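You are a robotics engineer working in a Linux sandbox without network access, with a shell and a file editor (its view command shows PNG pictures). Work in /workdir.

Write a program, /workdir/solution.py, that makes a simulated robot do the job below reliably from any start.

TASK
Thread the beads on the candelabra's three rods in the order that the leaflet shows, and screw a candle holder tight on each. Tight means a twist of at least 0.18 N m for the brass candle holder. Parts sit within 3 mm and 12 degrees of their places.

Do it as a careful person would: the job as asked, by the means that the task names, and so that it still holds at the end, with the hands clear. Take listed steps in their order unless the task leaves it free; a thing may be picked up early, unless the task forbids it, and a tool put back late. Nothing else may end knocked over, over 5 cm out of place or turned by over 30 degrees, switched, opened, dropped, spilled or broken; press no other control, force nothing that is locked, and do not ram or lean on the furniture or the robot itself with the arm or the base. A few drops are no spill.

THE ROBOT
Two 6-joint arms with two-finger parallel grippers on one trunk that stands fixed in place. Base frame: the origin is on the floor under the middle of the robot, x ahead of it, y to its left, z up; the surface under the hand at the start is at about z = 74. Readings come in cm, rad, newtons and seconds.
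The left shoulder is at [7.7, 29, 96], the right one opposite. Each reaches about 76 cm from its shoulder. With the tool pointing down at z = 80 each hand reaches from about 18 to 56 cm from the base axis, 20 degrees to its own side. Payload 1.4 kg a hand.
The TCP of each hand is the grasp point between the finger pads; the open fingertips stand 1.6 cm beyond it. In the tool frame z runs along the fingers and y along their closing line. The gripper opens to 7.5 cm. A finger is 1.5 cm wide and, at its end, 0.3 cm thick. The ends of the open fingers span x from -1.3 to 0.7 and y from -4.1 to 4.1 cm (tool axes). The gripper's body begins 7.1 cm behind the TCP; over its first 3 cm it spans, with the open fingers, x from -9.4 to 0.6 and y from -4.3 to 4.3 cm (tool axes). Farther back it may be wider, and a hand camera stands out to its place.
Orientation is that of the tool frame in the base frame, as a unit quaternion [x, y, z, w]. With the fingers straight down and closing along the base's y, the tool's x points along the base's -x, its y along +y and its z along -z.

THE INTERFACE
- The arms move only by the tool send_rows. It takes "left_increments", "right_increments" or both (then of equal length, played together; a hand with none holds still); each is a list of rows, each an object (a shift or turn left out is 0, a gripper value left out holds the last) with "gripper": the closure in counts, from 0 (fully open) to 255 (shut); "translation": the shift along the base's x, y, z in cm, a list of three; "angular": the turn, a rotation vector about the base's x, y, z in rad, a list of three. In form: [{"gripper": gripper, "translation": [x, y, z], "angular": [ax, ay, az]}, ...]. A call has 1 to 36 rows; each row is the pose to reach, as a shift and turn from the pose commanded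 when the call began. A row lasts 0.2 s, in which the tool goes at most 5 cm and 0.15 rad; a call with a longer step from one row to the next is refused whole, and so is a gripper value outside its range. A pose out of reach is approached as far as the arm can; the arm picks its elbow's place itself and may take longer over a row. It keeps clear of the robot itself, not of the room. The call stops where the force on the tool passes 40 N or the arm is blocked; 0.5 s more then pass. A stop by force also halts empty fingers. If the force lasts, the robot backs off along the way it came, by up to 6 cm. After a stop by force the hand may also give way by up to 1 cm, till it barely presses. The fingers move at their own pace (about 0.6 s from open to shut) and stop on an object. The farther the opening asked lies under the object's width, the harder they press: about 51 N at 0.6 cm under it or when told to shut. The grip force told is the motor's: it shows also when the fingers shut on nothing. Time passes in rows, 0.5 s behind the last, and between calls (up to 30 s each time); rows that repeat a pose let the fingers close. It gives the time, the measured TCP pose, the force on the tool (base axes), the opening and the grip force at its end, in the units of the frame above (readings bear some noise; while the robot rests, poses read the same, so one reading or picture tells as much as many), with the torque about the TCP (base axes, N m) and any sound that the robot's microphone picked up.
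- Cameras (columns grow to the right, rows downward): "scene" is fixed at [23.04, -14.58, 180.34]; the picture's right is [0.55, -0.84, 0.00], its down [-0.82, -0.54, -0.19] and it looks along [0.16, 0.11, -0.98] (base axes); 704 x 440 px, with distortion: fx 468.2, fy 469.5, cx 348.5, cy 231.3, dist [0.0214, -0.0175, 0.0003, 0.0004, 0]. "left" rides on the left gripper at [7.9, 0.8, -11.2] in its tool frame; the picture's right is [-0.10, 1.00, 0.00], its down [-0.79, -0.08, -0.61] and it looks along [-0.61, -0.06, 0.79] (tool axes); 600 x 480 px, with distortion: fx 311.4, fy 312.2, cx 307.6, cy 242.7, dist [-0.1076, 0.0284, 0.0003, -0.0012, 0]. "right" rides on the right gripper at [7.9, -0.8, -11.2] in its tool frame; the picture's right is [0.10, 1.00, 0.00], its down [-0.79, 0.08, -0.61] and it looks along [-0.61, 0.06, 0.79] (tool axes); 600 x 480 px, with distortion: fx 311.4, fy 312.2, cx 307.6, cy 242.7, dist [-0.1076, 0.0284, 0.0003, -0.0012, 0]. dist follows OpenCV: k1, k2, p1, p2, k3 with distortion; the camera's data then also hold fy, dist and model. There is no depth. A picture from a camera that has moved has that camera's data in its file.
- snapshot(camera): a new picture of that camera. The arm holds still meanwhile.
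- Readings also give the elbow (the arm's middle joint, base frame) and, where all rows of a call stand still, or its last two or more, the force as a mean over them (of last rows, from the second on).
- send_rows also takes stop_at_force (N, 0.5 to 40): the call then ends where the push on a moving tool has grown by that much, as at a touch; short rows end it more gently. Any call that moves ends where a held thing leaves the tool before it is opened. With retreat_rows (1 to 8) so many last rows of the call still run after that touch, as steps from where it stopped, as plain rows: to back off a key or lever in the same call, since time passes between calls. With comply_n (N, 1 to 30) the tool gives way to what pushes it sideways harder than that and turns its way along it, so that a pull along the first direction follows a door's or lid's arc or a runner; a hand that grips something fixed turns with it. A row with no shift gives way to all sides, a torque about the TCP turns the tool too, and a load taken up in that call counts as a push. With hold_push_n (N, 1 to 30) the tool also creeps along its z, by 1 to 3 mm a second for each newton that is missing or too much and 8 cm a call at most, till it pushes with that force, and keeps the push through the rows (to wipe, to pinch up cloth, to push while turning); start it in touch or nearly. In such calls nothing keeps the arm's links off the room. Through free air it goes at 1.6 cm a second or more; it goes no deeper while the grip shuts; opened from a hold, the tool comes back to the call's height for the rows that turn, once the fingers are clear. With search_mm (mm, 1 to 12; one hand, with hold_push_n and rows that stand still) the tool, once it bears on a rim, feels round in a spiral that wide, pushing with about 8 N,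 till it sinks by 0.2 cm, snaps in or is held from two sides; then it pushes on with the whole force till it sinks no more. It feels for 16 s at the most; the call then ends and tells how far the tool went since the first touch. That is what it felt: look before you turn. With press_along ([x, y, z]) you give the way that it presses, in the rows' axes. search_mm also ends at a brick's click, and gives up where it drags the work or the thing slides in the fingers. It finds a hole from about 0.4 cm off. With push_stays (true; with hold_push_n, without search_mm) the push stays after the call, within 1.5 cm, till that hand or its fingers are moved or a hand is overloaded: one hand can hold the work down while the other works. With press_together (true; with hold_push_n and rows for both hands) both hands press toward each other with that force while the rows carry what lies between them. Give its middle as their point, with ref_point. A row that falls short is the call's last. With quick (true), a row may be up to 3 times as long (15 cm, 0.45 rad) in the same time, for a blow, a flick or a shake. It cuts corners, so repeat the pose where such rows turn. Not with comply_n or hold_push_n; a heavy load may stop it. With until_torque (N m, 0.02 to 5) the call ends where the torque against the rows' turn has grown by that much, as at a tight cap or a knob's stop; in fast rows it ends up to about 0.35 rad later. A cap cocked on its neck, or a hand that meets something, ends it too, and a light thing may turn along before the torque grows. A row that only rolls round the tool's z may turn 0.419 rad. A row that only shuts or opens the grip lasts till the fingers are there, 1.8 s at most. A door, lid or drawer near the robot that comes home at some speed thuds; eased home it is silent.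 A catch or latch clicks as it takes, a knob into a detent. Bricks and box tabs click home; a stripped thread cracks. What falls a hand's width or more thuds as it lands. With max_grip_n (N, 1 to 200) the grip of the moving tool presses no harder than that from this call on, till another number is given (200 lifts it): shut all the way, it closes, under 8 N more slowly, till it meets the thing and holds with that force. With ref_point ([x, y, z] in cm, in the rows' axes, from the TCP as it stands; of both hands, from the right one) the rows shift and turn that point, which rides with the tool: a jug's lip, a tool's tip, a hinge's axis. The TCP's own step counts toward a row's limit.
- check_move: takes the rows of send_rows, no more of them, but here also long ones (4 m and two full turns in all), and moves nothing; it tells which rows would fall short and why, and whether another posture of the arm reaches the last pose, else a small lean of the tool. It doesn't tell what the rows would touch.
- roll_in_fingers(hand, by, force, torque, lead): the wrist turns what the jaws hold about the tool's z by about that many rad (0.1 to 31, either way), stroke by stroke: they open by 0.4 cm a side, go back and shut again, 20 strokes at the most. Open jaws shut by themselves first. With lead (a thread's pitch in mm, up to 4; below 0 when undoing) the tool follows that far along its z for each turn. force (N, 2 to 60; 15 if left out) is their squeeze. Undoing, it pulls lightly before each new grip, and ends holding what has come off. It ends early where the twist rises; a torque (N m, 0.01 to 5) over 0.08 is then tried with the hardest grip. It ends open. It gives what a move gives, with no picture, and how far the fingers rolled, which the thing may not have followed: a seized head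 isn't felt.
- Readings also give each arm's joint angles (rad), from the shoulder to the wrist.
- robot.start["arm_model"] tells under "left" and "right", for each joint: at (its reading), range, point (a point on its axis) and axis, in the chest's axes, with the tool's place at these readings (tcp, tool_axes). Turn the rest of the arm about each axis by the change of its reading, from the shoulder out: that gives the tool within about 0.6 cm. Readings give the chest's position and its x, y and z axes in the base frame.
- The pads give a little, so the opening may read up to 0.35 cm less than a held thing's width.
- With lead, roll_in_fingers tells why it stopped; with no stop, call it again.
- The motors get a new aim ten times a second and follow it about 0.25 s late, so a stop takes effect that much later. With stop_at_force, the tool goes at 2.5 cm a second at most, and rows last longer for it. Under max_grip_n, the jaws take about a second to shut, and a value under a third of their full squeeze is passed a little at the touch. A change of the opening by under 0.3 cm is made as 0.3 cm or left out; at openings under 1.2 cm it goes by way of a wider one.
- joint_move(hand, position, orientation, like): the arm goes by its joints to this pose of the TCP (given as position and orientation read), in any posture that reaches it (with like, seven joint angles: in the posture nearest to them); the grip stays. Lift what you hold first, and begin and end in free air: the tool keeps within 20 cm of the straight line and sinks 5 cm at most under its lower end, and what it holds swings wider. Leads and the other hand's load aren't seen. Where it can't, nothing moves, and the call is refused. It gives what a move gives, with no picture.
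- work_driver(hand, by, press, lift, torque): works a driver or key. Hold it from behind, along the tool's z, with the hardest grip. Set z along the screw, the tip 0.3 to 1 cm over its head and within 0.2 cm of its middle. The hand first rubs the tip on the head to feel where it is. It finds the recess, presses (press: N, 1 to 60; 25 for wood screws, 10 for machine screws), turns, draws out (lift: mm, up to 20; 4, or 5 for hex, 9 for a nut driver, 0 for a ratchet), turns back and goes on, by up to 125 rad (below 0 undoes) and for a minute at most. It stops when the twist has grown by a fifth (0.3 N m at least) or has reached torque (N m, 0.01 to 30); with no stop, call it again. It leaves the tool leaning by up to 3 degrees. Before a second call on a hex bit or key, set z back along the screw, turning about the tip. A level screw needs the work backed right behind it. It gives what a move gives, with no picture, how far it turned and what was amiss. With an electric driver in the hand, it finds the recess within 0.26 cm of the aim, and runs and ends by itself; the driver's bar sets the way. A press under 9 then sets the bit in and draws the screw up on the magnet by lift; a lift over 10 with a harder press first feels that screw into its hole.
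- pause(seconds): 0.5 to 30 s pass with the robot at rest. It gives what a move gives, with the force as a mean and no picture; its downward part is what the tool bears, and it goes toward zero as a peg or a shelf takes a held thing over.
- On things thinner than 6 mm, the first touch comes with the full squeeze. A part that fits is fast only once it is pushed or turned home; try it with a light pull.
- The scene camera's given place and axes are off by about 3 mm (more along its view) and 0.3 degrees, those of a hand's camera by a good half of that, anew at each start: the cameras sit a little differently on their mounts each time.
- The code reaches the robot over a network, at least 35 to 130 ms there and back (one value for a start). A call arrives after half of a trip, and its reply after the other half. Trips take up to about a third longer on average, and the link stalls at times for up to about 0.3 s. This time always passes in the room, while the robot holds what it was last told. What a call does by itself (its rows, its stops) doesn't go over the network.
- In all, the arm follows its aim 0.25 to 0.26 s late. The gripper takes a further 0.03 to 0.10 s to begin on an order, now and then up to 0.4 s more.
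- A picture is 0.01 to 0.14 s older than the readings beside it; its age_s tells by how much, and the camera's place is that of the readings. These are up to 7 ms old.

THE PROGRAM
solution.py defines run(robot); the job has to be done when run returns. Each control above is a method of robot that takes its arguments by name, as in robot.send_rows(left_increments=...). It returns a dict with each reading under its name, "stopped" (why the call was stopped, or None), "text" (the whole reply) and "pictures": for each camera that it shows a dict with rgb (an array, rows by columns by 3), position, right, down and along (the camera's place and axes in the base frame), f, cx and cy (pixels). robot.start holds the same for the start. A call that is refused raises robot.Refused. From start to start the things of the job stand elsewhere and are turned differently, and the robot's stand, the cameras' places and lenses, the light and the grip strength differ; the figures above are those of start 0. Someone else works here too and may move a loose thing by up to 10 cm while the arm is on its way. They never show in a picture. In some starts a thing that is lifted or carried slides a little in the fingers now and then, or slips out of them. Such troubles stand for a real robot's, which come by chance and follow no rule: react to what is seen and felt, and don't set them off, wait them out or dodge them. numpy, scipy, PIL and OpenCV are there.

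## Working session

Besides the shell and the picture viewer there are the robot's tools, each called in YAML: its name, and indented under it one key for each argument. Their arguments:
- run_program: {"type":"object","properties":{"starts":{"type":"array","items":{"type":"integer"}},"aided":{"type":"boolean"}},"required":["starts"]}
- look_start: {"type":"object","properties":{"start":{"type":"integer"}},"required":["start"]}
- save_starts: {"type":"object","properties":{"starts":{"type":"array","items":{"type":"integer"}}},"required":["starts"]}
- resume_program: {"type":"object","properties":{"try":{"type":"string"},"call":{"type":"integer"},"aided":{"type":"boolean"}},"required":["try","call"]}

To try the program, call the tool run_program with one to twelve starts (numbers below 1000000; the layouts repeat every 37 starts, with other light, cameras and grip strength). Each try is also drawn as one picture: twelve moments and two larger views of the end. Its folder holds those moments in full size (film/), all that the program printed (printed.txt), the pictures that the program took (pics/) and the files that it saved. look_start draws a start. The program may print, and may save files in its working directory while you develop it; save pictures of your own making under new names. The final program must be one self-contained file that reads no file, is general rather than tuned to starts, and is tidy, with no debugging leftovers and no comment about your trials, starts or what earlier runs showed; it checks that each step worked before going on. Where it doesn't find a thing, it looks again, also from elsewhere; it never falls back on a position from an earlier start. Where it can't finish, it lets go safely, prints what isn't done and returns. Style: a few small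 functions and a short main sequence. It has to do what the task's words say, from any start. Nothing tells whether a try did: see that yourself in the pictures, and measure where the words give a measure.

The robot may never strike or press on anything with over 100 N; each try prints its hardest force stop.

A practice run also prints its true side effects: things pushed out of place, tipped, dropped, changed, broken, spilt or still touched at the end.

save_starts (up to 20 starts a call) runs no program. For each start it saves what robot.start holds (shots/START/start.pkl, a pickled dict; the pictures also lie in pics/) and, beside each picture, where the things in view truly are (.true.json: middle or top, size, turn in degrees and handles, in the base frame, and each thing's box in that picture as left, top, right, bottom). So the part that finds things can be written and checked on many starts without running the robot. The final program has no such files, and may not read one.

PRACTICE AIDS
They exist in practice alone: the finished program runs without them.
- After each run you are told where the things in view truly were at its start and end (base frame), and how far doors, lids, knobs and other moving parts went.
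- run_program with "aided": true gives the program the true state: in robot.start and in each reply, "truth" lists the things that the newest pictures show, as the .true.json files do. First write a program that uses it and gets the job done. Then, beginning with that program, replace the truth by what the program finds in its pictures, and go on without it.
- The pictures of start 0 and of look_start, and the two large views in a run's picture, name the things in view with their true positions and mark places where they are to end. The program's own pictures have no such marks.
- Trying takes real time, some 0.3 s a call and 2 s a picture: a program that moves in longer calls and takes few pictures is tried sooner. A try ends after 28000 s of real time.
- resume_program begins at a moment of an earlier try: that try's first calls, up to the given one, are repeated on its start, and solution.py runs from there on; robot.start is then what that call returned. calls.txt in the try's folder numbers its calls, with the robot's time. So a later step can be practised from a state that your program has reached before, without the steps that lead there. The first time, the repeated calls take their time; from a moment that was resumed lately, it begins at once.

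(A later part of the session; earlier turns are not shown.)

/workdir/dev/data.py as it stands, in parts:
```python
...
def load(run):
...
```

```bash
cd /workdir; ls; ls dev dev/src runs; wc -l dev/src/*; cat dev/build.py; cat dev/src/a_core.py
```

```text
dev
pics
runs
shots
solution.py
start0
dev:
__pycache__
build.py
cal0.py
cal1.py
cal2.py
cal3.py
cal4.py
cal4h.py
cal5.py
col.pkl
col0.py
col1.py
data.py
geo0.py
info5.pkl
kin.py
kin2.py
lay0.py
logs.py
mont.py
rec.py
rect.py
rig.py
sol.py
src
t_cal.py
vis0.py

dev/src:
a_core.py
b_view.py
c_parts.py
e_arm.py

runs:
002_start1
004_start0
005_start0
005_start5
006_start5
007_start5
008_start5
009_start5
010_start5
011_start5
012_start5
013_start5
014_start0
014_start11
014_start12
  209 dev/src/a_core.py
   75 dev/src/b_view.py
  136 dev/src/c_parts.py
   68 dev/src/e_arm.py
  488 total
import glob,os
def build(out='/workdir/dev/sol.py'):
    open(out,'w').write(''.join(open(f).read() for f in sorted(glob.glob('/workdir/dev/src/*.py'))))
if __name__=='__main__': build()
"""Thread the beads on the candelabra's rods and screw the candle holders tight.

Lengths are in cm, angles in rad, and places in the robot's base frame.
"""
import cv2
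import numpy as np
from scipy.ndimage import gaussian_filter1d
from scipy.optimize import least_squares
from scipy.spatial.distance import cdist
from scipy.spatial.transform import Rotation

UP = np.array([0.0, 0.0, 1.0])
DEG = np.pi / 180


class Trouble(Exception):
    """A step did not work."""


def norm(v):
    return np.linalg.norm(v, axis=-1)


def unit(v):
    return np.asarray(v, float) / np.maximum(norm(v), 1e-9)[..., None]


def rotation(vector):
    vector = np.array(vector, float)
    return Rotation.from_rotvec(vector.reshape(-1, 3)).as_matrix().reshape(vector.shape + (3,))


def about(axis, angle):
    """Rotation matrices about the x (0), y (1) or z (2) axis."""
    i, j = (axis + 1) % 3, (axis + 2) % 3
    R = np.zeros(np.shape(angle) + (3, 3))
    R[..., axis, axis] = 1
    R[..., i, i] = R[..., j, j] = np.cos(angle)
    R[..., j, i] = np.sin(angle)
    R[..., i, j] = -R[..., j, i]
    return R


def axes_along(axis):
    """The least rotation that turns the z axis to this direction."""
    return about(2, bearing(axis)) @ about(1, np.arccos(np.clip(axis[..., 2], -1, 1))) @ about(2, -bearing(axis))


def apply(R, v):
    return np.einsum("...ij,...j->...i", R, np.asarray(v, float))


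def inverse(R):
    return np.swapaxes(R, -1, -2)


def bearing(v):
    return np.arctan2(v[..., 1], v[..., 0])


def wrap(angle):
    return (angle + np.pi) % (2 * np.pi) - np.pi


# ---------------------------------------------------------------- the arms' geometry

SIDE = {"left": 1, "right": -1}
FINGERS_DOWN = np.diag([-1.0, 1.0, -1.0])
UPPER_ARM, FOREARM, WRIST, HAND = 26.4, np.hypot(24.5, 6.0), 7.4, np.array([4.4, 0.0, 16.63])
ELBOW_SKEW = np.arctan2(6.0, 24.5)
JOINT_RANGE = np.array([[-1.9, 1.9], [-1.2, 1.9], [0.2, 2.55], [-1.42, 1.42], [-1.35, 1.35], [-1.9, 1.9]])
JOINT_STIFFNESS = np.array([8000.0, 8000.0, 8000.0, 1000.0, 1000.0, 1000.0])  # N cm / rad
CAMERA_MOUNT = {"left": ([7.818, 0.600, -11.205], [-0.4966, -0.5476, 1.6016]),
                "right": ([7.834, -0.784, -11.222], [-0.5338, -0.4842, 1.4155])}


def tool(heading, lean):
    """The tool's axes with the fingers leaning from straight down toward a heading."""
    return about(2, heading) @ about(1, -np.asarray(lean)) @ FINGERS_DOWN


def links(shoulder, q):
    """Elbow, forearm's end, wrist, wrist axes, TCP and tool axes for joint angles q."""
    yaw, lift, bend, pitch, sway, roll = np.moveaxis(np.asarray(q, float), -1, 0)
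    plane = about(2, yaw)
    elbow = shoulder + apply(plane, [2.0, 0, 0]) + apply(plane @ about(1, lift), UPPER_ARM * UP)
    end = elbow + apply(plane @ about(1, lift + bend), FOREARM * UP)
    axes = plane @ about(1, lift + bend + ELBOW_SKEW + pitch - np.pi)
    wrist = end - apply(axes, WRIST * UP)
    R = axes @ about(0, sway) @ about(2, roll) @ FINGERS_DOWN
    return elbow, end, wrist, axes, wrist + apply(R, HAND), R


def forward(shoulder, q):
    return links(shoulder, q)[4:]


def joints_for(shoulder, p, R):
    """Joint angles for tool poses; out of reach the elbow's angle is negative."""
    w = p - apply(R, HAND) - shoulder
    yaw = bearing(w)
    M = about(2, -yaw) @ R @ FINGERS_DOWN
    nod, sway = np.arctan2(M[..., 0, 2], M[..., 2, 2]), -np.arcsin(np.clip(M[..., 1, 2], -1, 1))
    out, up = norm(w[..., :2]) - 2.0 + WRIST * np.sin(nod), w[..., 2] + WRIST * np.cos(nod)
    cosine = (out ** 2 + up ** 2 - UPPER_ARM ** 2 - FOREARM ** 2) / (2 * UPPER_ARM * FOREARM)
    bend = np.where(cosine > 1, 1 - cosine, np.arccos(np.clip(cosine, -1, 1)))
    lift = np.arctan2(out, up) - np.arctan2(FOREARM * np.sin(bend), UPPER_ARM + FOREARM * np.cos(bend))
    pitch = nod + np.pi - lift - bend - ELBOW_SKEW
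    return np.stack([yaw, lift, bend, pitch, sway, np.arctan2(M[..., 1, 0], M[..., 1, 1])], -1)


def joint_room(q):
    """How far the tightest joint is from the end of its range."""
    return np.minimum(q - JOINT_RANGE[:, 0], JOINT_RANGE[:, 1] - q).min(-1)


def sag(q):
    """How far the joints give under the arm's weight beyond what the motors read."""
    _, lift, bend, pitch, sway, _ = np.moveaxis(np.asarray(q, float), -1, 0)
    nod = lift + bend + ELBOW_SKEW + pitch - np.pi
    hand = -np.sin(nod) * (0.8 + 0.6 * np.cos(sway))
    fore = hand + 5.2 * np.sin(lift + bend)
    torques = [0 * nod, fore + 8.3 * np.sin(lift), fore, hand, -0.6 * np.sin(sway) * np.cos(nod), 0 * nod]
    return np.stack(torques, -1) * [0, 0.0007, 0.001, 0.006, 0.012, 0]


def hand_balls(hand, opening):
    """The gripper and its camera as balls (x, y, z, radius) in the tool's axes."""
    ribs = [((0.45, 1.25, 0.16), (-0.3, -5.0, 1.0)), ((0.0, 1.33, 0.16), (-2.3, -4.8, 0.9)),
            ((-0.4, 1.42, 0.16), (-4.2, -4.4, 0.8)), ((-5.0, -4.9, 0.8), (-8.8, -5.6, 0.6))]
    x, z, r = np.vstack([np.add(a, np.outer(np.linspace(0, 1, 8) ** 1.5, np.subtract(b, a))) for a, b in ribs]).T
    fingers = [np.c_[x, side * (opening / 2 + r), z, r] for side in (-1, 1)]
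    rail = [(x, y, -7.1, 1.5) for x in np.linspace(-7.9, -0.9, 5) for y in np.linspace(-2.8, 2.8, 5)]
    motor = [(-4.4, 0, z, 3.2) for z in (-10.5, -13.0, -16.0)]
    stalk = [(x, 0, -12.4, 0.6) for x in range(-1, 8)] + [(8.8, 0.7 * SIDE[hand], -12.2, 1.55)]
    return np.vstack(fingers + [rail, motor, stalk])


def arm_balls(shoulder, q, balls):
    """Centres (postures, balls, 3) and radii of the hand's balls, the wrist and the forearm."""
    elbow, end, wrist, axes, p, R = links(shoulder, np.atleast_2d(q))
    arm = [wrist + apply(axes, [6.3, 0, 2.3])] + [end + t * (elbow - end) for t in np.linspace(0, 1, 6)]
    centres = np.concatenate([p[:, None] + balls[:, :3] @ inverse(R), np.stack(arm, 1)], 1)
    return centres, np.r_[balls[:, 3], np.full(len(arm), 4.6)]


# ---------------------------------------------------------------- obstacles and routes

class Obstacles:
    """Boxes (middle, axes, half sizes) and balls (x, y, z, radius) that an arm keeps away from."""

    def __init__(self, shoulder, boxes, balls):
        self.shoulder, self.boxes, self.balls = shoulder, boxes, np.reshape(balls, (-1, 4))

    def distance(self, points):
        flat = points.reshape(-1, 3)
        least = (cdist(flat, self.balls[:, :3]) - self.balls[:, 3]).min(1, initial=50.0)
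        for middle, axes, half in self.boxes:
            d = np.abs((flat - middle) @ axes) - half
            least = np.minimum(least, norm(np.maximum(d, 0)) + np.minimum(d.max(1), 0))
        return least.reshape(points.shape[:-1])

    def gap(self, q, balls):
        """The least gap between the arm and the obstacles in each posture; -9 past a joint's range."""
        q = np.asarray(q)
        gaps, valid = np.full(q.shape[:-1], -9.0), joint_room(q) >= 0
        if valid.any():
            centres, radii = arm_balls(self.shoulder, q[valid], balls)
            gaps[valid] = (self.distance(centres) - radii).min(1)
        return gaps


def postures_between(a, b, step=3.5, swing=0.12):
    """Postures after a up to b, so close that the tool shifts by step and turns by swing at most."""
    p, R = forward(0, np.linspace(a, b, 9))
    turned = Rotation.from_matrix(R[1:] @ inverse(R[:-1])).magnitude()
    count = int(8 * max(norm(np.diff(p, axis=0)).max() / step, turned.max() / swing)) + 1
    return np.linspace(a, b, count + 1)[1:]


def route(start, goal, obstacles, balls, gap=1.5):
    """Postures to pass on a free way from start to goal, by two detours at most."""
    start = np.clip(start, *JOINT_RANGE.T)
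    gap = min(gap, obstacles.gap([start, goal], balls).min() - 0.15)

    def free(a, b):
        return obstacles.gap(postures_between(a, b, 1.5, 0.08), balls).min() >= gap

    def effort(a, b):
        return norm((a - b) * [3.0, 3.0, 2.0, 1.5, 1.0, 0.7])

    if free(start, goal):
        return [goal]
    random = np.random.default_rng(0)
    stops = start + random.uniform(0, 1, (600, 1)) * (goal - start)
    stops += random.uniform(0.1, 0.7, (600, 1)) * (random.normal(size=(600, 6)) * 0.7 - [0, 0.7, 0, 0, 0, 0])
    stops = stops[obstacles.gap(stops, balls) > 2.5]
    firsts, lasts = [], []
    for stop in stops[np.argsort(effort(start, stops) + effort(stops, goal))]:
        first, last = free(start, stop), free(stop, goal)
        if first and last:
            return [stop, goal]
        pairs = [(stop, b) for b in lasts[-5:] if first] + [(a, stop) for a in firsts[-5:] if last]
        for a, b in pairs:
            if free(a, b):
                return [a, b, goal]
        firsts += [stop] * int(first)
        lasts += [stop] * int(last)
    raise Trouble("found no free way for the arm")
```

```bash
cd /workdir; cat dev/src/b_view.py dev/src/c_parts.py dev/src/e_arm.py
```

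```text
# ---------------------------------------------------------------- pictures

def tint(rgb):
    """Red and blue against green, and the green level, all as logarithms."""
    log = np.log(cv2.GaussianBlur(rgb, (0, 0), 0.8) + 6)
    return log - log[..., 1:2] * np.float32([1, 0, 1])


def wood_tint(views):
    """The tint of the table's wood in these pictures, which stands for their light and colour cast."""
    t = np.vstack([tint(view.rgb)[:200:3, ::3].reshape(-1, 3) for view in views])
    return np.median(t[(abs(t[:, 0] - 0.2) < 0.15) & (abs(t[:, 2] + 0.33) < 0.17) & (t[:, 1] > np.median(t[:, 1]) - 0.2)], 0)


def likeness(t, colour):
    """How much a tint, taken against the wood's, looks like a colour: 0 to 1."""
    red, level, blue = np.moveaxis(t, -1, 0)
    margins = {"teal": [(-0.5 - red) / 0.3],
               "purple": [(blue - 0.55) / 0.25, (blue - red - 0.35) / 0.2],
               "pink": [(red - 0.28) / 0.2, (blue - 0.3) / 0.15, (red + 0.35 - blue) / 0.2],
               "gold": [(0.14 * np.minimum(level, 0.3) - 0.19 - blue) / 0.15],
               "pale": [(blue - 0.085) / 0.08, (level + 0.6) / 0.3, (0.2 - abs(red + 0.07)) / 0.1],
               "felt": [(blue - 0.06) / 0.08, (-0.55 - level) / 0.3, (0.15 - abs(red - 0.08)) / 0.08]}[colour]
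    return np.clip(0.5 + np.min(margins, 0), 0, 1)


def sample(image, pixels):
    """The image at pixel places; 0 outside it."""
    flat = np.float32(pixels).reshape(-1, pixels.shape[-2], 2)
    return cv2.remap(image, flat, None, cv2.INTER_LINEAR).reshape(pixels.shape[:-1] + image.shape[2:])


class View:
    """A picture from a hand's camera, with the joint readings at which it was taken."""

    def __init__(self, arm, picture):
        self.arm, self.rgb, self.maps = arm, np.float32(picture["rgb"]), {}
        self.focal = np.array([picture["f"], picture["fy"]])
        self.centre = np.array([picture["cx"], picture["cy"]])
        self.lens = np.array(picture["dist"], float)
        axes = Rotation.from_matrix(np.transpose([picture[k] for k in ("right", "down", "along")])).as_matrix()
        place, turn = CAMERA_MOUNT[arm.hand]
        R = axes @ rotation(turn).T
        self.reading = joints_for(arm.read_shoulder, picture["position"] - R @ place, R)
        self.place()

    def place(self):
        self.p, self.R = self.arm.camera(self.arm.corrected(self.reading))

    def like(self, colour):
        if colour not in self.maps:
            self.maps[colour] = likeness(tint(self.rgb) - self.arm.wood, colour)
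        return self.maps[colour]

    def project(self, points):
        local = (points - self.p) @ self.R
        xy = local[..., :2] / np.maximum(local[..., 2:], 0.01)
        r2 = np.minimum((xy ** 2).sum(-1, keepdims=True), 4.0)
        k1, k2, p1, p2 = self.lens[:4]
        skew = 2 * xy * (xy @ [p2, p1])[..., None] + r2 * [p2, p1]
        return (xy * (1 + k1 * r2 + k2 * r2 ** 2) + skew) * self.focal + self.centre

    def sight_lines(self, pixels):
        """Directions in the camera's own axes."""
        xy = ((np.reshape(pixels, (-1, 2)) - self.centre) / self.focal)[:, None]
        xy = cv2.undistortPointsIter(xy, np.eye(3), self.lens, None, None, (3, 30, 1e-9))[:, 0]
        return unit(np.c_[xy, np.ones(len(xy))])

    def shows(self, points):
        """Whether points lie in the picture and are not behind the open gripper."""
        u, v = np.moveaxis(self.project(points), -1, 0)
        above = 190 + np.maximum(abs(u - 305) - 100, 0) * 0.8
        return (abs(u - 300) < 295) & (v > 4) & ((v < above) | ((abs(u - 308) < 65) & (v < 330)))


# ---------------------------------------------------------------- the parts and their outlines

def ball_profile(radius, half):
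    angles = np.linspace(-1, 1, 13) * np.arcsin(half / radius)
    return np.c_[radius * np.cos(angles), radius * np.sin(angles)]


def turned(profile):
    """Points on a convex solid, from the (radius, height) pairs of its side."""
    r, h = np.transpose(profile)[..., None]
    around = np.linspace(0, 2 * np.pi, 48, endpoint=False)
    return np.stack([r * np.cos(around), r * np.sin(around), h + 0 * around], -1).reshape(-1, 3)


class Kind:
    """A sort of part: its colour, its convex pieces round the z axis, and its size in pictures."""

    def __init__(self, name, colour, size, *profiles):
        self.name, self.colour, self.size = name, colour, size
        self.pieces = [turned(profile) for profile in profiles]
        self.points = np.vstack(self.pieces)
        self.bottom, self.top = self.points[:, 2].min(), self.points[:, 2].max()
        self.radius = self.points[:, 0].max()


BARREL = np.linspace(-1, 1, 9)
TEAL = Kind("teal bead", "teal", 1.6, ball_profile(1.6, 1.5))
PEARL = Kind("pearl", "pale", 1.17, ball_profile(1.2, 1.07))
PURPLE = Kind("purple bead", "purple", 1.1, np.c_[1.0 - 0.32 * BARREL ** 2, 1.3 * BARREL])
PINK = Kind("pink bead", "pink", 1.22, [(0.7, -0.9), (1.29, -0.3), (1.29, 0.3), (0.7, 0.9)])
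GOLD = Kind("gold spacer", "gold", 0.92, [(0.8, -0.55), (0.95, -0.4), (0.95, 0.4), (0.8, 0.55)])
HOLDER = Kind("candle holder", "gold", 2.1, [(1.02, -2.0), (1.02, -0.85)],
              [(1.02, -0.85), (2.0, -0.5), (2.0, -0.35)], [(1.3, -0.4), (1.3, 1.8)])
KINDS = [TEAL, PEARL, PURPLE, PINK, GOLD, HOLDER]
TABLE, MAT, MARBLE = 74.0, 75.1, 77.3


def blobs(view):
    """Patches that may be parts: (kind, direction in the camera's axes, angular radius)."""
    found = []
    for colour in sorted({kind.colour for kind in KINDS}):
        mask = np.uint8(view.like(colour) > 0.5)
        mask = cv2.morphologyEx(cv2.morphologyEx(mask, cv2.MORPH_CLOSE, np.ones((3, 3))), cv2.MORPH_OPEN, np.ones((3, 3)))
        for contour in cv2.findContours(mask, cv2.RETR_EXTERNAL, cv2.CHAIN_APPROX_SIMPLE)[0]:
            hull = cv2.convexHull(contour)[:, 0]
            area = cv2.contourArea(hull)
            if not 25 < area < 20000 or cv2.contourArea(contour) < 0.6 * area or (hull < 2).any() or (hull > [597, 400]).any():
                continue
            lines = view.sight_lines(hull + 0.5 * unit(hull - hull.mean(0)))
            axes = axes_along(unit(lines.mean(0)))
            flat = np.float32((lines @ axes)[:, :2] / (lines @ axes)[:, 2:])
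            m, (_, sides, _) = cv2.moments(1000 * flat), cv2.minAreaRect(flat)
            line = axes @ unit([m["m10"] / m["m00"], m["m01"] / m["m00"], 1000])
            radius, drop = np.sqrt(m["m00"] / np.pi) / 1000, -(view.R @ line)[2]
            if drop > 0.1 and max(sides) < 2.1 * min(sides):
                size = radius * (view.p[2] - MAT - 0.8) / drop
                found += [(kind, line, radius) for kind in KINDS if kind.colour == colour and 0.68 < size / kind.size < 1.35]
    return found


class Sightings:
    """The blobs of several pictures, and the things that they belong to."""

    def __init__(self, views):
        self.views = views
        rows = [(i, KINDS.index(kind), line, radius) for i, view in enumerate(views) for kind, line, radius in blobs(view)]
        if not rows:
            raise Trouble("saw no parts")
        self.view, self.kind, self.line, self.radius = map(np.array, zip(*rows))

    def rays(self):
        eyes, axes = np.array([v.p for v in self.views]), np.array([v.R for v in self.views])
        return eyes[self.view], apply(axes[self.view], self.line)

    def groups(self, slack, least):
        """Sets of blobs, one from a picture at most, whose rays meet within an angle of slack."""
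        eyes, rays = self.rays()
        seeds = np.vstack([eyes + rays * ((z - eyes[:, 2]) / rays[:, 2])[:, None] for z in (74.7, 76.2, 78.3)])
        miss = norm(unit(seeds[:, None] - eyes) - rays) / slack
        size = self.radius * cdist(seeds, eyes) / np.array([k.size for k in KINDS])[self.kind]
        votes = np.clip(1 - miss ** 2, 0, 1) * (np.tile(self.kind, 3)[:, None] == self.kind) * (abs(np.log(size)) < 0.3 + 2 * slack)
        groups = []
        while votes.any():
            best = votes[votes.sum(1).argmax()].copy()
            members = [max(np.flatnonzero(self.view == i), key=best.__getitem__) for i in np.unique(self.view[best > 0])]
            votes[:, members] = 0
            votes[np.add.outer(np.arange(3) * len(rays), members).ravel()] = 0
            if len(members) >= least:
                groups.append(np.array(members))
        return groups


def meeting_points(eyes, rays, group):
    """Where the rays of each group come closest, drawn slightly toward the height of the mat."""
    across = (np.eye(3) - rays[:, :, None] * rays[:, None]) * (rays[:, 2] / (eyes[:, 2] - TABLE))[:, None, None] ** 2
    A, b = np.zeros((group.max() + 1, 3, 3)) + np.diag(1e-6 * UP), np.zeros((group.max() + 1, 3)) + 76e-6 * UP
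    np.add.at(A, group, across)
    np.add.at(b, group, apply(across, eyes))
    return np.linalg.solve(A, b[..., None])[..., 0]


def calibrate(arms, seen, slacks):
    """Fit the arms' errors so that the rays to each bead meet, at a height at which it can lie."""
    spread = np.tile([0.04] * 6 + [0.8] * 3 + [0.2] * 3, 2)
    errors = np.concatenate([arm.errors for arm in arms])
    readings = np.array([view.reading for view in seen.views])[seen.view]
    owner = np.array([arms.index(view.arm) for view in seen.views])[seen.view]
    half = np.array([kind.top for kind in KINDS])[seen.kind]

    def misses(x, rows, group, slack):
        eyes, rays = np.zeros((2, len(rows), 3))
        for i, arm in enumerate(arms):
            arm.errors, own = x[12 * i:12 * i + 12], owner[rows] == i
            eyes[own], axes = arm.camera(arm.corrected(readings[rows[own]]))
            rays[own] = apply(axes, seen.line[rows[own]])
        points = meeting_points(eyes, rays, group)[group]
        foot = points[:, 2] - half[rows]
        height = np.where(slack > 0.03, (foot - MAT + 0.3) / 2, np.minimum(abs(foot - MAT), abs(foot - TABLE)) / 0.5)
        noise = max(slack / 5, 0.003)
        return np.r_[(unit(points - eyes) - rays).ravel() / noise, height]

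    def softened(x, *args):
        r = misses(x, *args)
        return np.r_[np.sign(r) * np.sqrt(np.log1p(r ** 2)), x / spread]

    for slack in slacks:
        groups = [g for g in seen.groups(slack, 3) if KINDS[seen.kind[g[0]]] is not HOLDER]
        if len(groups) < 6:
            raise Trouble("saw too few beads to calibrate the arms")
        rows, group = np.concatenate(groups), np.repeat(np.arange(len(groups)), [len(g) for g in groups])
        errors = least_squares(softened, errors, x_scale=spread, max_nfev=12, args=(rows, group, slack)).x
        misses(errors, rows, group, slack)
        for view in seen.views:
            view.place()


# ---------------------------------------------------------------- driving an arm

class Arm:
    """One arm, driven by its true joint angles.

    Its errors are six joint offsets, a shift of the shoulder and a shift of the camera on its mount.
    """

    def __init__(self, robot, hand):
        self.robot, self.hand = robot, hand
        self.read_shoulder = np.array([6.0, 30.0 * SIDE[hand], 96.0])
        self.errors, self.wood = np.zeros(12), None
        self.read(robot.start)
        self.aim = self.reading

    @property
    def shoulder(self):
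        return self.read_shoulder + self.errors[6:9]

    @property
    def q(self):
        return self.corrected(self.reading)

    @property
    def pose(self):
        return forward(self.shoulder, self.q)

    def corrected(self, reading):
        return reading + self.errors[:6] + sag(reading + self.errors[:6])

    def joints(self, p, R):
        return joints_for(self.shoulder, p, R)

    def camera(self, q):
        place, turn = CAMERA_MOUNT[self.hand]
        p, R = forward(self.shoulder, q)
        return p + apply(R, place + self.errors[9:]), R @ rotation(turn)

    def read(self, reply):
        R = Rotation.from_quat(reply[self.hand + "_orientation"]).as_matrix()
        self.reading = joints_for(self.read_shoulder, np.array(reply[self.hand + "_position"]), R)
        self.opening = reply[self.hand + "_gripper_width"]
        self.reply = reply

    def view(self):
        return View(self, self.robot.snapshot(camera=self.hand)["pictures"][self.hand])

    def send(self, postures, opening=None, **options):
        """Command true postures, one to a row. Tells why the robot stopped, if it did."""
        aims = np.asarray(postures) - self.errors[:6] - sag(postures)
        for begin in range(0, len(aims), 36):
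            batch = aims[begin:begin + 36]
            (p0, R0), (p, R) = forward(self.read_shoulder, self.aim), forward(self.read_shoulder, batch)
            rows = [{"translation": shift.tolist(), "angular": turn.tolist()}
                    for shift, turn in zip(p - p0, Rotation.from_matrix(R @ R0.T).as_rotvec())]
            if opening is not None:
                rows[0]["gripper"] = int(round(255 * (1 - np.clip(opening / 7.5, 0, 1))))
            self.read(self.robot.send_rows(**{self.hand + "_increments": rows}, **options))
            stopped = self.reply["stopped"] or next((key for key in self.reply if "out of reach" in key), None)
            self.aim = self.reading if stopped else batch[-1]
            if stopped:
                return stopped

    def go(self, stops, step=3.5, **options):
        stops = [self.corrected(self.aim)] + list(stops)
        return self.send(np.vstack([postures_between(a, b, step) for a, b in zip(stops, stops[1:])]), **options)
```

```bash
cd /workdir; cat solution.py; cat dev/rec.py dev/data.py dev/t_cal.py; cat dev/vis0.py
```

```text
import sys; sys.path.insert(0,'/workdir/dev')
from sol import *
from rec import Rec
def run(robot):
    robot=Rec(robot)
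    try:
        T=robot.start['truth']; b=[t for t in T if 'base' in t['name']][0]; P=np.array([t['centre'] for t in T if 'base' not in t['name']])
        B=about(2,(b['yaw']+90)*DEG); c=np.r_[b['centre'][:2],0]
        boxes=[(np.array([50,0,40]),np.eye(3),np.array([100,100,38.5])),(c+83.5*UP,B,np.array([3,9,8.5])),(np.array([4,0,60]),np.eye(3),np.array([12,43,26])),
               (c+B@[32,0,80],B,np.array([20,32,25])),(c+B@[0,-75,80],B,np.array([90,20,100]))]
        arms={h:Arm(robot,h) for h in SIDE}
        park={h:joints_for(h,np.array([24,30.*SIDE[h],99]),tool(0,.2)) for h in SIDE}
        for h,a in arms.items():
            print(h,a.reading,park[h]); a.settle(); print(a.reading-a.aim); a.go([park[h]])
        rng=np.random.default_rng(1)
        for h,a in arms.items():
            o=[k for k in SIDE if k!=h][0]; C,r=arm_balls(o,park[o],hand_balls(o,7.5))
            O=Obstacles(boxes,np.r_[np.c_[C[0],r][-22:],[[6,30*SIDE[h],z,5] for z in (88,93,98)]]); balls=hand_balls(h,7.5)
            N=6000; az=rng.uniform(-1.1,.6,N)*SIDE[h]; rad=rng.uniform(18,66,N); p=shoulder(h)*[1,1,0]+np.c_[rad*np.cos(az),rad*np.sin(az),rng.uniform(80,104,N)]
            q=joints_for(h,p,tool(az+rng.normal(size=N)*.6,rng.uniform(-25,60,N)*DEG)); q=q[O.clearance(h,q,balls)>3.5]
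            cp,cR=a.camera(q); X=np.einsum('nkj,nji->nki',P[None]-cp[:,None],cR); x,y=X[...,0]/X[...,2],X[...,1]/X[...,2]
            q=q[((X[...,2]>5)&(X[...,2]<50)&(abs(x)<.9)&(y>-.7)&(y<-.17)).sum(1)>=4][:45]; q=list(q); print(h,len(q))
            while q:
                i=np.argmin(norm(np.array(q)-a.q)); g=q.pop(i)
                try: s=a.go(route(h,a.q,g,O,balls,3))
                except Trouble as e: print(e); continue
                if s: print('stopped',s,g,[k for k in a.reply if 'reach' in k]); a.settle()
                a.view()
            a.go(route(h,a.q,park[h],O,balls,3))
    finally: robot.save()
"""a recording stand-in for the robot"""
import pickle,numpy as np,time
class Rec:
    def __init__(s,robot):
        s.robot=robot; s.start=robot.start; s.Refused=robot.Refused; s.log=[]; s.note('start',{},robot.start)
    def note(s,name,kw,r):
        d={k:v for k,v in r.items() if k not in('pictures','arm_model')}
        d['pictures']={c:{a:b for a,b in p.items() if a!='rgb'} for c,p in r.get('pictures',{}).items()}
        s.log.append(dict(n=len(s.log),name=name,kw=kw,r=d,last=None,cmd=None))
    def __getattr__(s,name):
        def f(**kw):
            r=getattr(s.robot,name)(**kw); s.note(name,kw,r); return r
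        return f
    def save(s): pickle.dump(s.log,open('log.pkl','wb'))
import pickle,glob,os,cv2,numpy as np,sys
sys.path.insert(0,'/workdir/dev')
import sol
from sol import *
np.set_printoptions(precision=3,suppress=True,linewidth=200)
def readlog(d): return pickle.load(open(f'/workdir/runs/{d}/log.pkl','rb'))
class Dummy: pass
def load(run):
    L=readlog(run); r=Dummy(); r.start=L[0]['r']; arms={h:Arm(r,h) for h in SIDE}; V=[]
    F={c:sorted(glob.glob(f'/workdir/runs/{run}/pics/*_{c}.png'),key=lambda f:int(os.path.basename(f).split('_')[0])) for c in('left','right','scene')}
    n={c:sum(c in e['r']['pictures'] for e in L) for c in F}
    last=None
    for e in L:
        if 'time_s' in e['r']: last=e['r']
        for c,p in e['r']['pictures'].items():
            if e['name']=='start' and len(F[c])<n[c]: continue
            f=F[c].pop(0)
            if c=='scene' or e['name']=='start': continue
            v=View(arms[c],dict(p,rgb=cv2.imread(f)[...,::-1].copy())); v.truth=e['r'].get('truth'); v.file=f; v.n=e['n']; v.last=last; V.append(v)
    return arms,V,L
def sheet(ims,cols,name,scale=1):
    h,w=ims[0].shape[:2]
    ims=[cv2.resize(i,(w,h)) if i.shape[:2]!=(h,w) else i for i in ims]
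    while len(ims)%cols: ims.append(np.zeros_like(ims[0]))
    m=np.vstack([np.hstack(ims[i:i+cols]) for i in range(0,len(ims),cols)])
    if scale!=1: m=cv2.resize(m,None,fx=scale,fy=scale,interpolation=cv2.INTER_CUBIC if scale>1 else cv2.INTER_AREA)
    cv2.imwrite('/workdir/pics/'+name+'.png',m[...,::-1])
def kind(n): return [k for k in ('teal','pearl','purple','pink','gold','base') if k in n][0]
from data import *
import time
def umeyama(A,B):
    a,b=A.mean(0),B.mean(0); R=Rotation.align_vectors(B-b,A-a)[0]; return R,b-R.apply(a)
def score(seen,T,slack=.015):
    eyes,rays=seen.rays(); G=seen.groups(slack,3); X=meeting_points(eyes[np.concatenate(G)],rays[np.concatenate(G)],np.repeat(np.arange(len(G)),[len(g) for g in G]))
    P=np.array([t['centre'] for t in T]); D=cdist(P,X); j=D.argmin(1); ok=D.min(1)<3; R,t=umeyama(X[j][ok],P[ok]); e=norm(R.apply(X[j])+t-P)
    return G,X,R,t,e
if __name__=='__main__':
  for run in ('014_start0','014_start11','014_start12'):
    arms,V,L=load(run); A=list(arms.values())
    for a in A: a.wood=wood_tint([v for v in V if v.arm is a])
    t0=time.time(); seen=Sightings(V[::2]); t1=time.time(); calibrate(A,seen,(.15,.1,.06,.03,.02,.012)); print(run,len(seen.view),t1-t0,time.time()-t1)
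    for a in A: print(a.errors)
    G,X,R,t,e=score(seen,L[0]['r']['truth'][1:]); print(R.as_rotvec(),t,e)
    print([(KINDS[seen.kind[g[0]]].name[:4],len(g)) for g in G])
import numpy as np, cv2
from scipy.ndimage import map_coordinates, gaussian_filter1d
from scipy.spatial.transform import Rotation as Rot
def unit(v): v=np.asarray(v,float); return v/np.linalg.norm(v,axis=-1,keepdims=True)
def sphere(R,h,n=15):
    a=np.linspace(-1,1,n)*np.arcsin(h/R); return np.c_[R*np.cos(a),R*np.sin(a)]
def barrel(R,r,h,n=9):
    t=np.linspace(-1,1,n); return np.c_[R-(R-r)*t*t,h*t]
PROF={'teal':sphere(1.6,1.5),'pearl':sphere(1.2,1.07),'purple':barrel(1.0,.68,1.3),
 'pink':np.array([[.7,-.9],[1.29,-.3],[1.29,.3],[.7,.9]]),'gold':np.array([[.8,-.55],[.95,-.4],[.95,.4],[.8,.55]])}
def kind(n): return [k for k in PROF if k in n][0]
class Cam:
    def __init__(s,v,img=None):
        s.p=np.array(v['position'],float); A=np.array([v['right'],v['down'],v['along']]).T; s.R=Rot.from_matrix(A).as_matrix()
        s.K=np.array([[v['f'],0,v['cx']],[0,v['fy'],v['cy']],[0,0,1]]); s.d=np.array(v['dist'],float); s.img=img
    def proj(s,P):
        X=(np.atleast_2d(P)-s.p)@s.R; z=np.maximum(X[:,2],1e-3); x,y=X[:,0]/z,X[:,1]/z; k1,k2,p1,p2,k3=s.d; r2=x*x+y*y; f=1+k1*r2+k2*r2*r2
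        return np.c_[(x*f+2*p1*x*y+p2*(r2+2*x*x))*s.K[0,0]+s.K[0,2],(y*f+p1*(r2+2*y*y)+2*p2*x*y)*s.K[1,1]+s.K[1,2]]
    def ray(s,uv):
        n=cv2.undistortPointsIter(np.asarray(uv,float).reshape(-1,1,2),s.K,s.d,None,None,(3,20,1e-8)).reshape(-1,2)
        return unit(np.c_[n,np.ones(len(n))]@s.R.T)
def frame(a):
    u=unit(np.cross(a,[.3,.9,.1] if abs(a[1])<.8 else [1,0,0])); return u,np.cross(a,u)
def outline(cam,prof,c,a,n=48):
    u,v=frame(a); t=np.linspace(0,2*np.pi,72,endpoint=False); ring=np.outer(np.cos(t),u)+np.outer(np.sin(t),v)
    P=(c+prof[:,0,None,None]*ring+prof[:,1,None,None]*a).reshape(-1,3); uv=cam.proj(P)
    h=cv2.convexHull(uv.astype(np.float32),returnPoints=False)[:,0]; h=np.r_[h,h[0]]
    L=np.r_[0,np.cumsum(np.linalg.norm(np.diff(uv[h],axis=0),axis=1))]; s=np.linspace(0,L[-1],n,endpoint=False)
    Q=np.stack([np.interp(s,L,P[h,k]) for k in range(3)],1); q=cam.proj(Q); T=np.roll(q,-1,0)-np.roll(q,1,0)
    N=unit(np.c_[T[:,1],-T[:,0]]); N*=np.sign(((q-q.mean(0))*N).sum())
    return Q,q,N
def sample(img,xy): 
    return cv2.remap(img,xy[...,0].astype(np.float32),xy[...,1].astype(np.float32),cv2.INTER_LINEAR,borderMode=cv2.BORDER_REPLICATE)
def edges(img,q,N,L):
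    s=np.arange(-L-2,L+2.01,.25); S=sample(img,q[:,None]+s[None,:,None]*N[:,None])
    G=np.linalg.norm(gaussian_filter1d(S,3,axis=1,order=1),axis=2)*4
    G=G[:,8:-8]; s=s[8:-8]; i=np.argmax(G*np.exp(-.5*(s/L)**2),1); r=np.arange(len(q))
    for _ in range(3):
        i=np.clip(i,1,len(s)-2); i=i+(G[r,i+1]>G[r,i])-(G[r,i-1]>G[r,i]).astype(int)
    i=np.clip(i,1,len(s)-2); a,b,c=G[r,i-1],G[r,i],G[r,i+1]
    return s[i]+.125*np.clip((a-c)/(a-2*b+c-1e-9),-2,2),b
def fit2d(cam,prof,c,a):
    c=c.copy()
    for L in (5,3,2,2):
        Q,q,N=outline(cam,prof,c,a); d,g=edges(cam.img,q,N,L)
        J=np.stack([((cam.proj(Q+e*.01)-q)*N).sum(1)/.01 for e in np.eye(3)],1); w0=np.clip(g/8,0,1)**2; x=np.zeros(3)
        for it in range(6):
            w=w0/(1+((d-J@x)/(L/5))**2)**2; x=np.linalg.solve(J.T@(J*w[:,None])+np.eye(3)*.3,J.T@(w*d))
        c+=x
    return c,np.mean((abs(d-J@x)<.6)&(g>3))
```

View /workdir/start0/pics/000_scene.png

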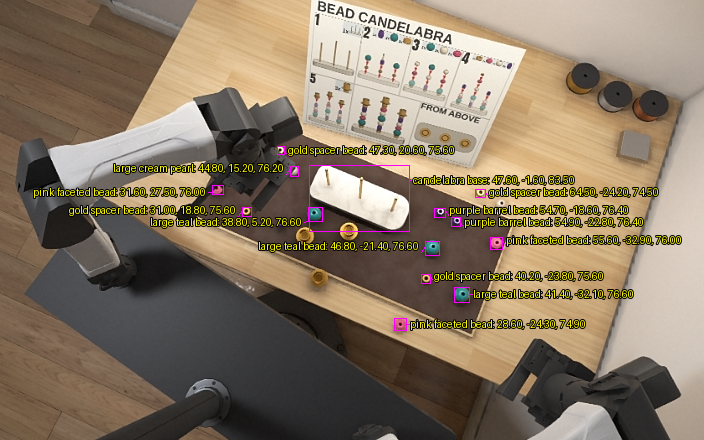

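```bash
cd /workdir; ls runs/014_start0 runs/014_start0/pics | head -30; ls shots/0 shots/0/pics; ls pics | tail -50; python3 -c "
import pickle
s=pickle.load(open('shots/0/start.pkl','rb'))
print(s.keys()); print(s['arm_model']['left']); print({k:v for k,v in s['pictures']['scene'].items() if k!='rgb'})
"; cat shots/0/pics/*scene.true.json | head -c 1500
```

```text
runs/014_start0:
calls.txt
film
film.png
log.pkl
obs.pkl
pics
printed.txt
solution.py

runs/014_start0/pics:
000_left.json
000_left.png
000_right.json
000_right.png
000_scene.json
000_scene.png
007_left.json
007_left.png
009_left.json
009_left.png
011_left.json
011_left.png
014_left.json
014_left.png
016_left.json
016_left.png
018_left.json
018_left.png
020_left.json
shots/0:
pics
start.pkl

shots/0/pics:
000_left.json
000_left.png
000_left.true.json
000_right.json
000_right.png
000_right.true.json
000_scene.json
000_scene.png
000_scene.true.json
a.png
b.png
leaf0.png
m0.png
m1.png
m2.png
m3.png
r9.png
dict_keys(['stopped', 'text', 'time_s', 'left_position', 'left_orientation', 'left_ft_force', 'left_wrist_torque', 'left_gripper_width', 'left_grasp_force', 'left_joint angles', 'left_elbow', 'right_position', 'right_orientation', 'right_ft_force', 'right_wrist_torque', 'right_gripper_width', 'right_grasp_force', 'right_joint angles', 'right_elbow', 'chest position', 'chest axes', 'pictures', 'arm_model'])
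{'at': [0.51592, 0.22323, 0.0, 1.59034, 1.31266, 1.57289, 0.5147], 'range': [[-2.58309, 3.01942], [-1.53589, 2.05949], [0.0, 0.0], [0.03491, 3.05433], [-1.53589, 1.53589], [0.03491, 3.10669], [-2.05949, 2.05949]], 'point': [[6.0, 30.0, -4.09], [7.74, 29.01, 0.0], [7.74, 29.01, 0.0], [12.82, 26.13, 25.75], [34.76, 13.69, 25.68], [38.3, 11.68, 18.34], [34.91, 13.61, 14.75]], 'axis': [[0.0, 0.0, -1.0], [0.4933, 0.8699, 0.0], [0.0, 0.0, 0.0], [0.4933, 0.8699, 0.0], [0.4933, 0.8699, 0.0], [0.8698, -0.4933, 0.0153], [-0.0144, 0.0058, 0.9999]], 'slides': [False, False, False, False, False, False, False], 'tcp': [30.7, 13.54, 1.59], 'tool_axes': [[-0.9999, 0.0011, -0.0144], [0.0012, 1.0, -0.0057], [0.0144, -0.0058, -0.9999]]}
{'position': array([ 23.04, -14.58, 180.34]), 'right': array([ 0.5459, -0.8378,  0.    ]), 'down': array([-0.822 , -0.5356, -0.1938]), 'along': array([ 0.1624,  0.1058, -0.981 ]), 'f': 468.2, 'cx': 348.5, 'cy': 231.3, 'fy': 469.5, 'dist': array([ 0.0214, -0.0175,  0.0003,  0.0004,  0.    ]), 'model': 'radial', 'age_s': 0.133}
{"time_s": 0.0, "things": [{"name": "candelabra base", "centre": [47.6, -1.6, 83.5], "size": [23.0, 8.4, 16.7], "yaw": -80.0, "tilt": 0, "foot_top_z": [75.1, 91.8], "box": [309, 165, 409, 231]}, {"name": "gold spacer bead", "centre": [47.3, 20.6, 75.6], "size": [1.9, 1.9, 1.1], "yaw": 93.0, "tilt": 0, "foot_top_z": [75.1, 76.2], "box": [277, 146, 284, 154]}, {"name": "large teal bead", "centre": [46.8, -21.4, 76.6], "size": [3.2, 3.2, 3.0], "yaw": -117.0, "tilt": 0, "foot_top_z": [75.1, 78.1], "box": [425, 241, 439, 255]}, {"name": "pink faceted bead", "centre": [55.6, -32.9, 76.0], "size": [2.6, 2.6, 1.8], "yaw": -118.0, "tilt": 0, "foot_top_z": [75.1, 76.9], "box": [490, 237, 502, 249]}, {"name": "large cream pearl", "centre": [46.6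, 35.3, 75.1], "size": [2.4, 2.4, 2.1], "yaw": -170.0, "tilt": 0, "foot_top_z": [74.0, 76.1]}, {"name": "purple barrel bead", "centre": [54.7, -18.6, 76.4], "size": [2.0, 2.0, 2.6], "yaw": -24.0, "tilt": 0, "foot_top_z": [75.1, 77.7], "box": [434, 208, 445, 217]}, {"name": "gold spacer bead", "centre": [31.0, 18.8, 75.6], "size": [1.9, 1.9, 1.1], "yaw": 26.0, "tilt": 0, "foot_top_z": [75.1, 76.2], "box": [242, 207, 251, 216]}, {"name": "purple barrel bead", "centre": [54.9, -22.8, 76.4], "size": [2.0, 2.0, 2.6], "yaw": 43.0, "tilt": 0, "foot_top_z": [75.1, 77.7], "box": [451, 217, 460, 226]}, {"name": "large cream pearl", "centre": [37.7, 30.8, 76.2], "size": [2.4, 2.4, 2.1], "yaw": -159.0, "tilt": 0, "foot_top_z": [75.1, 77.2]}, {"name": "large 
```

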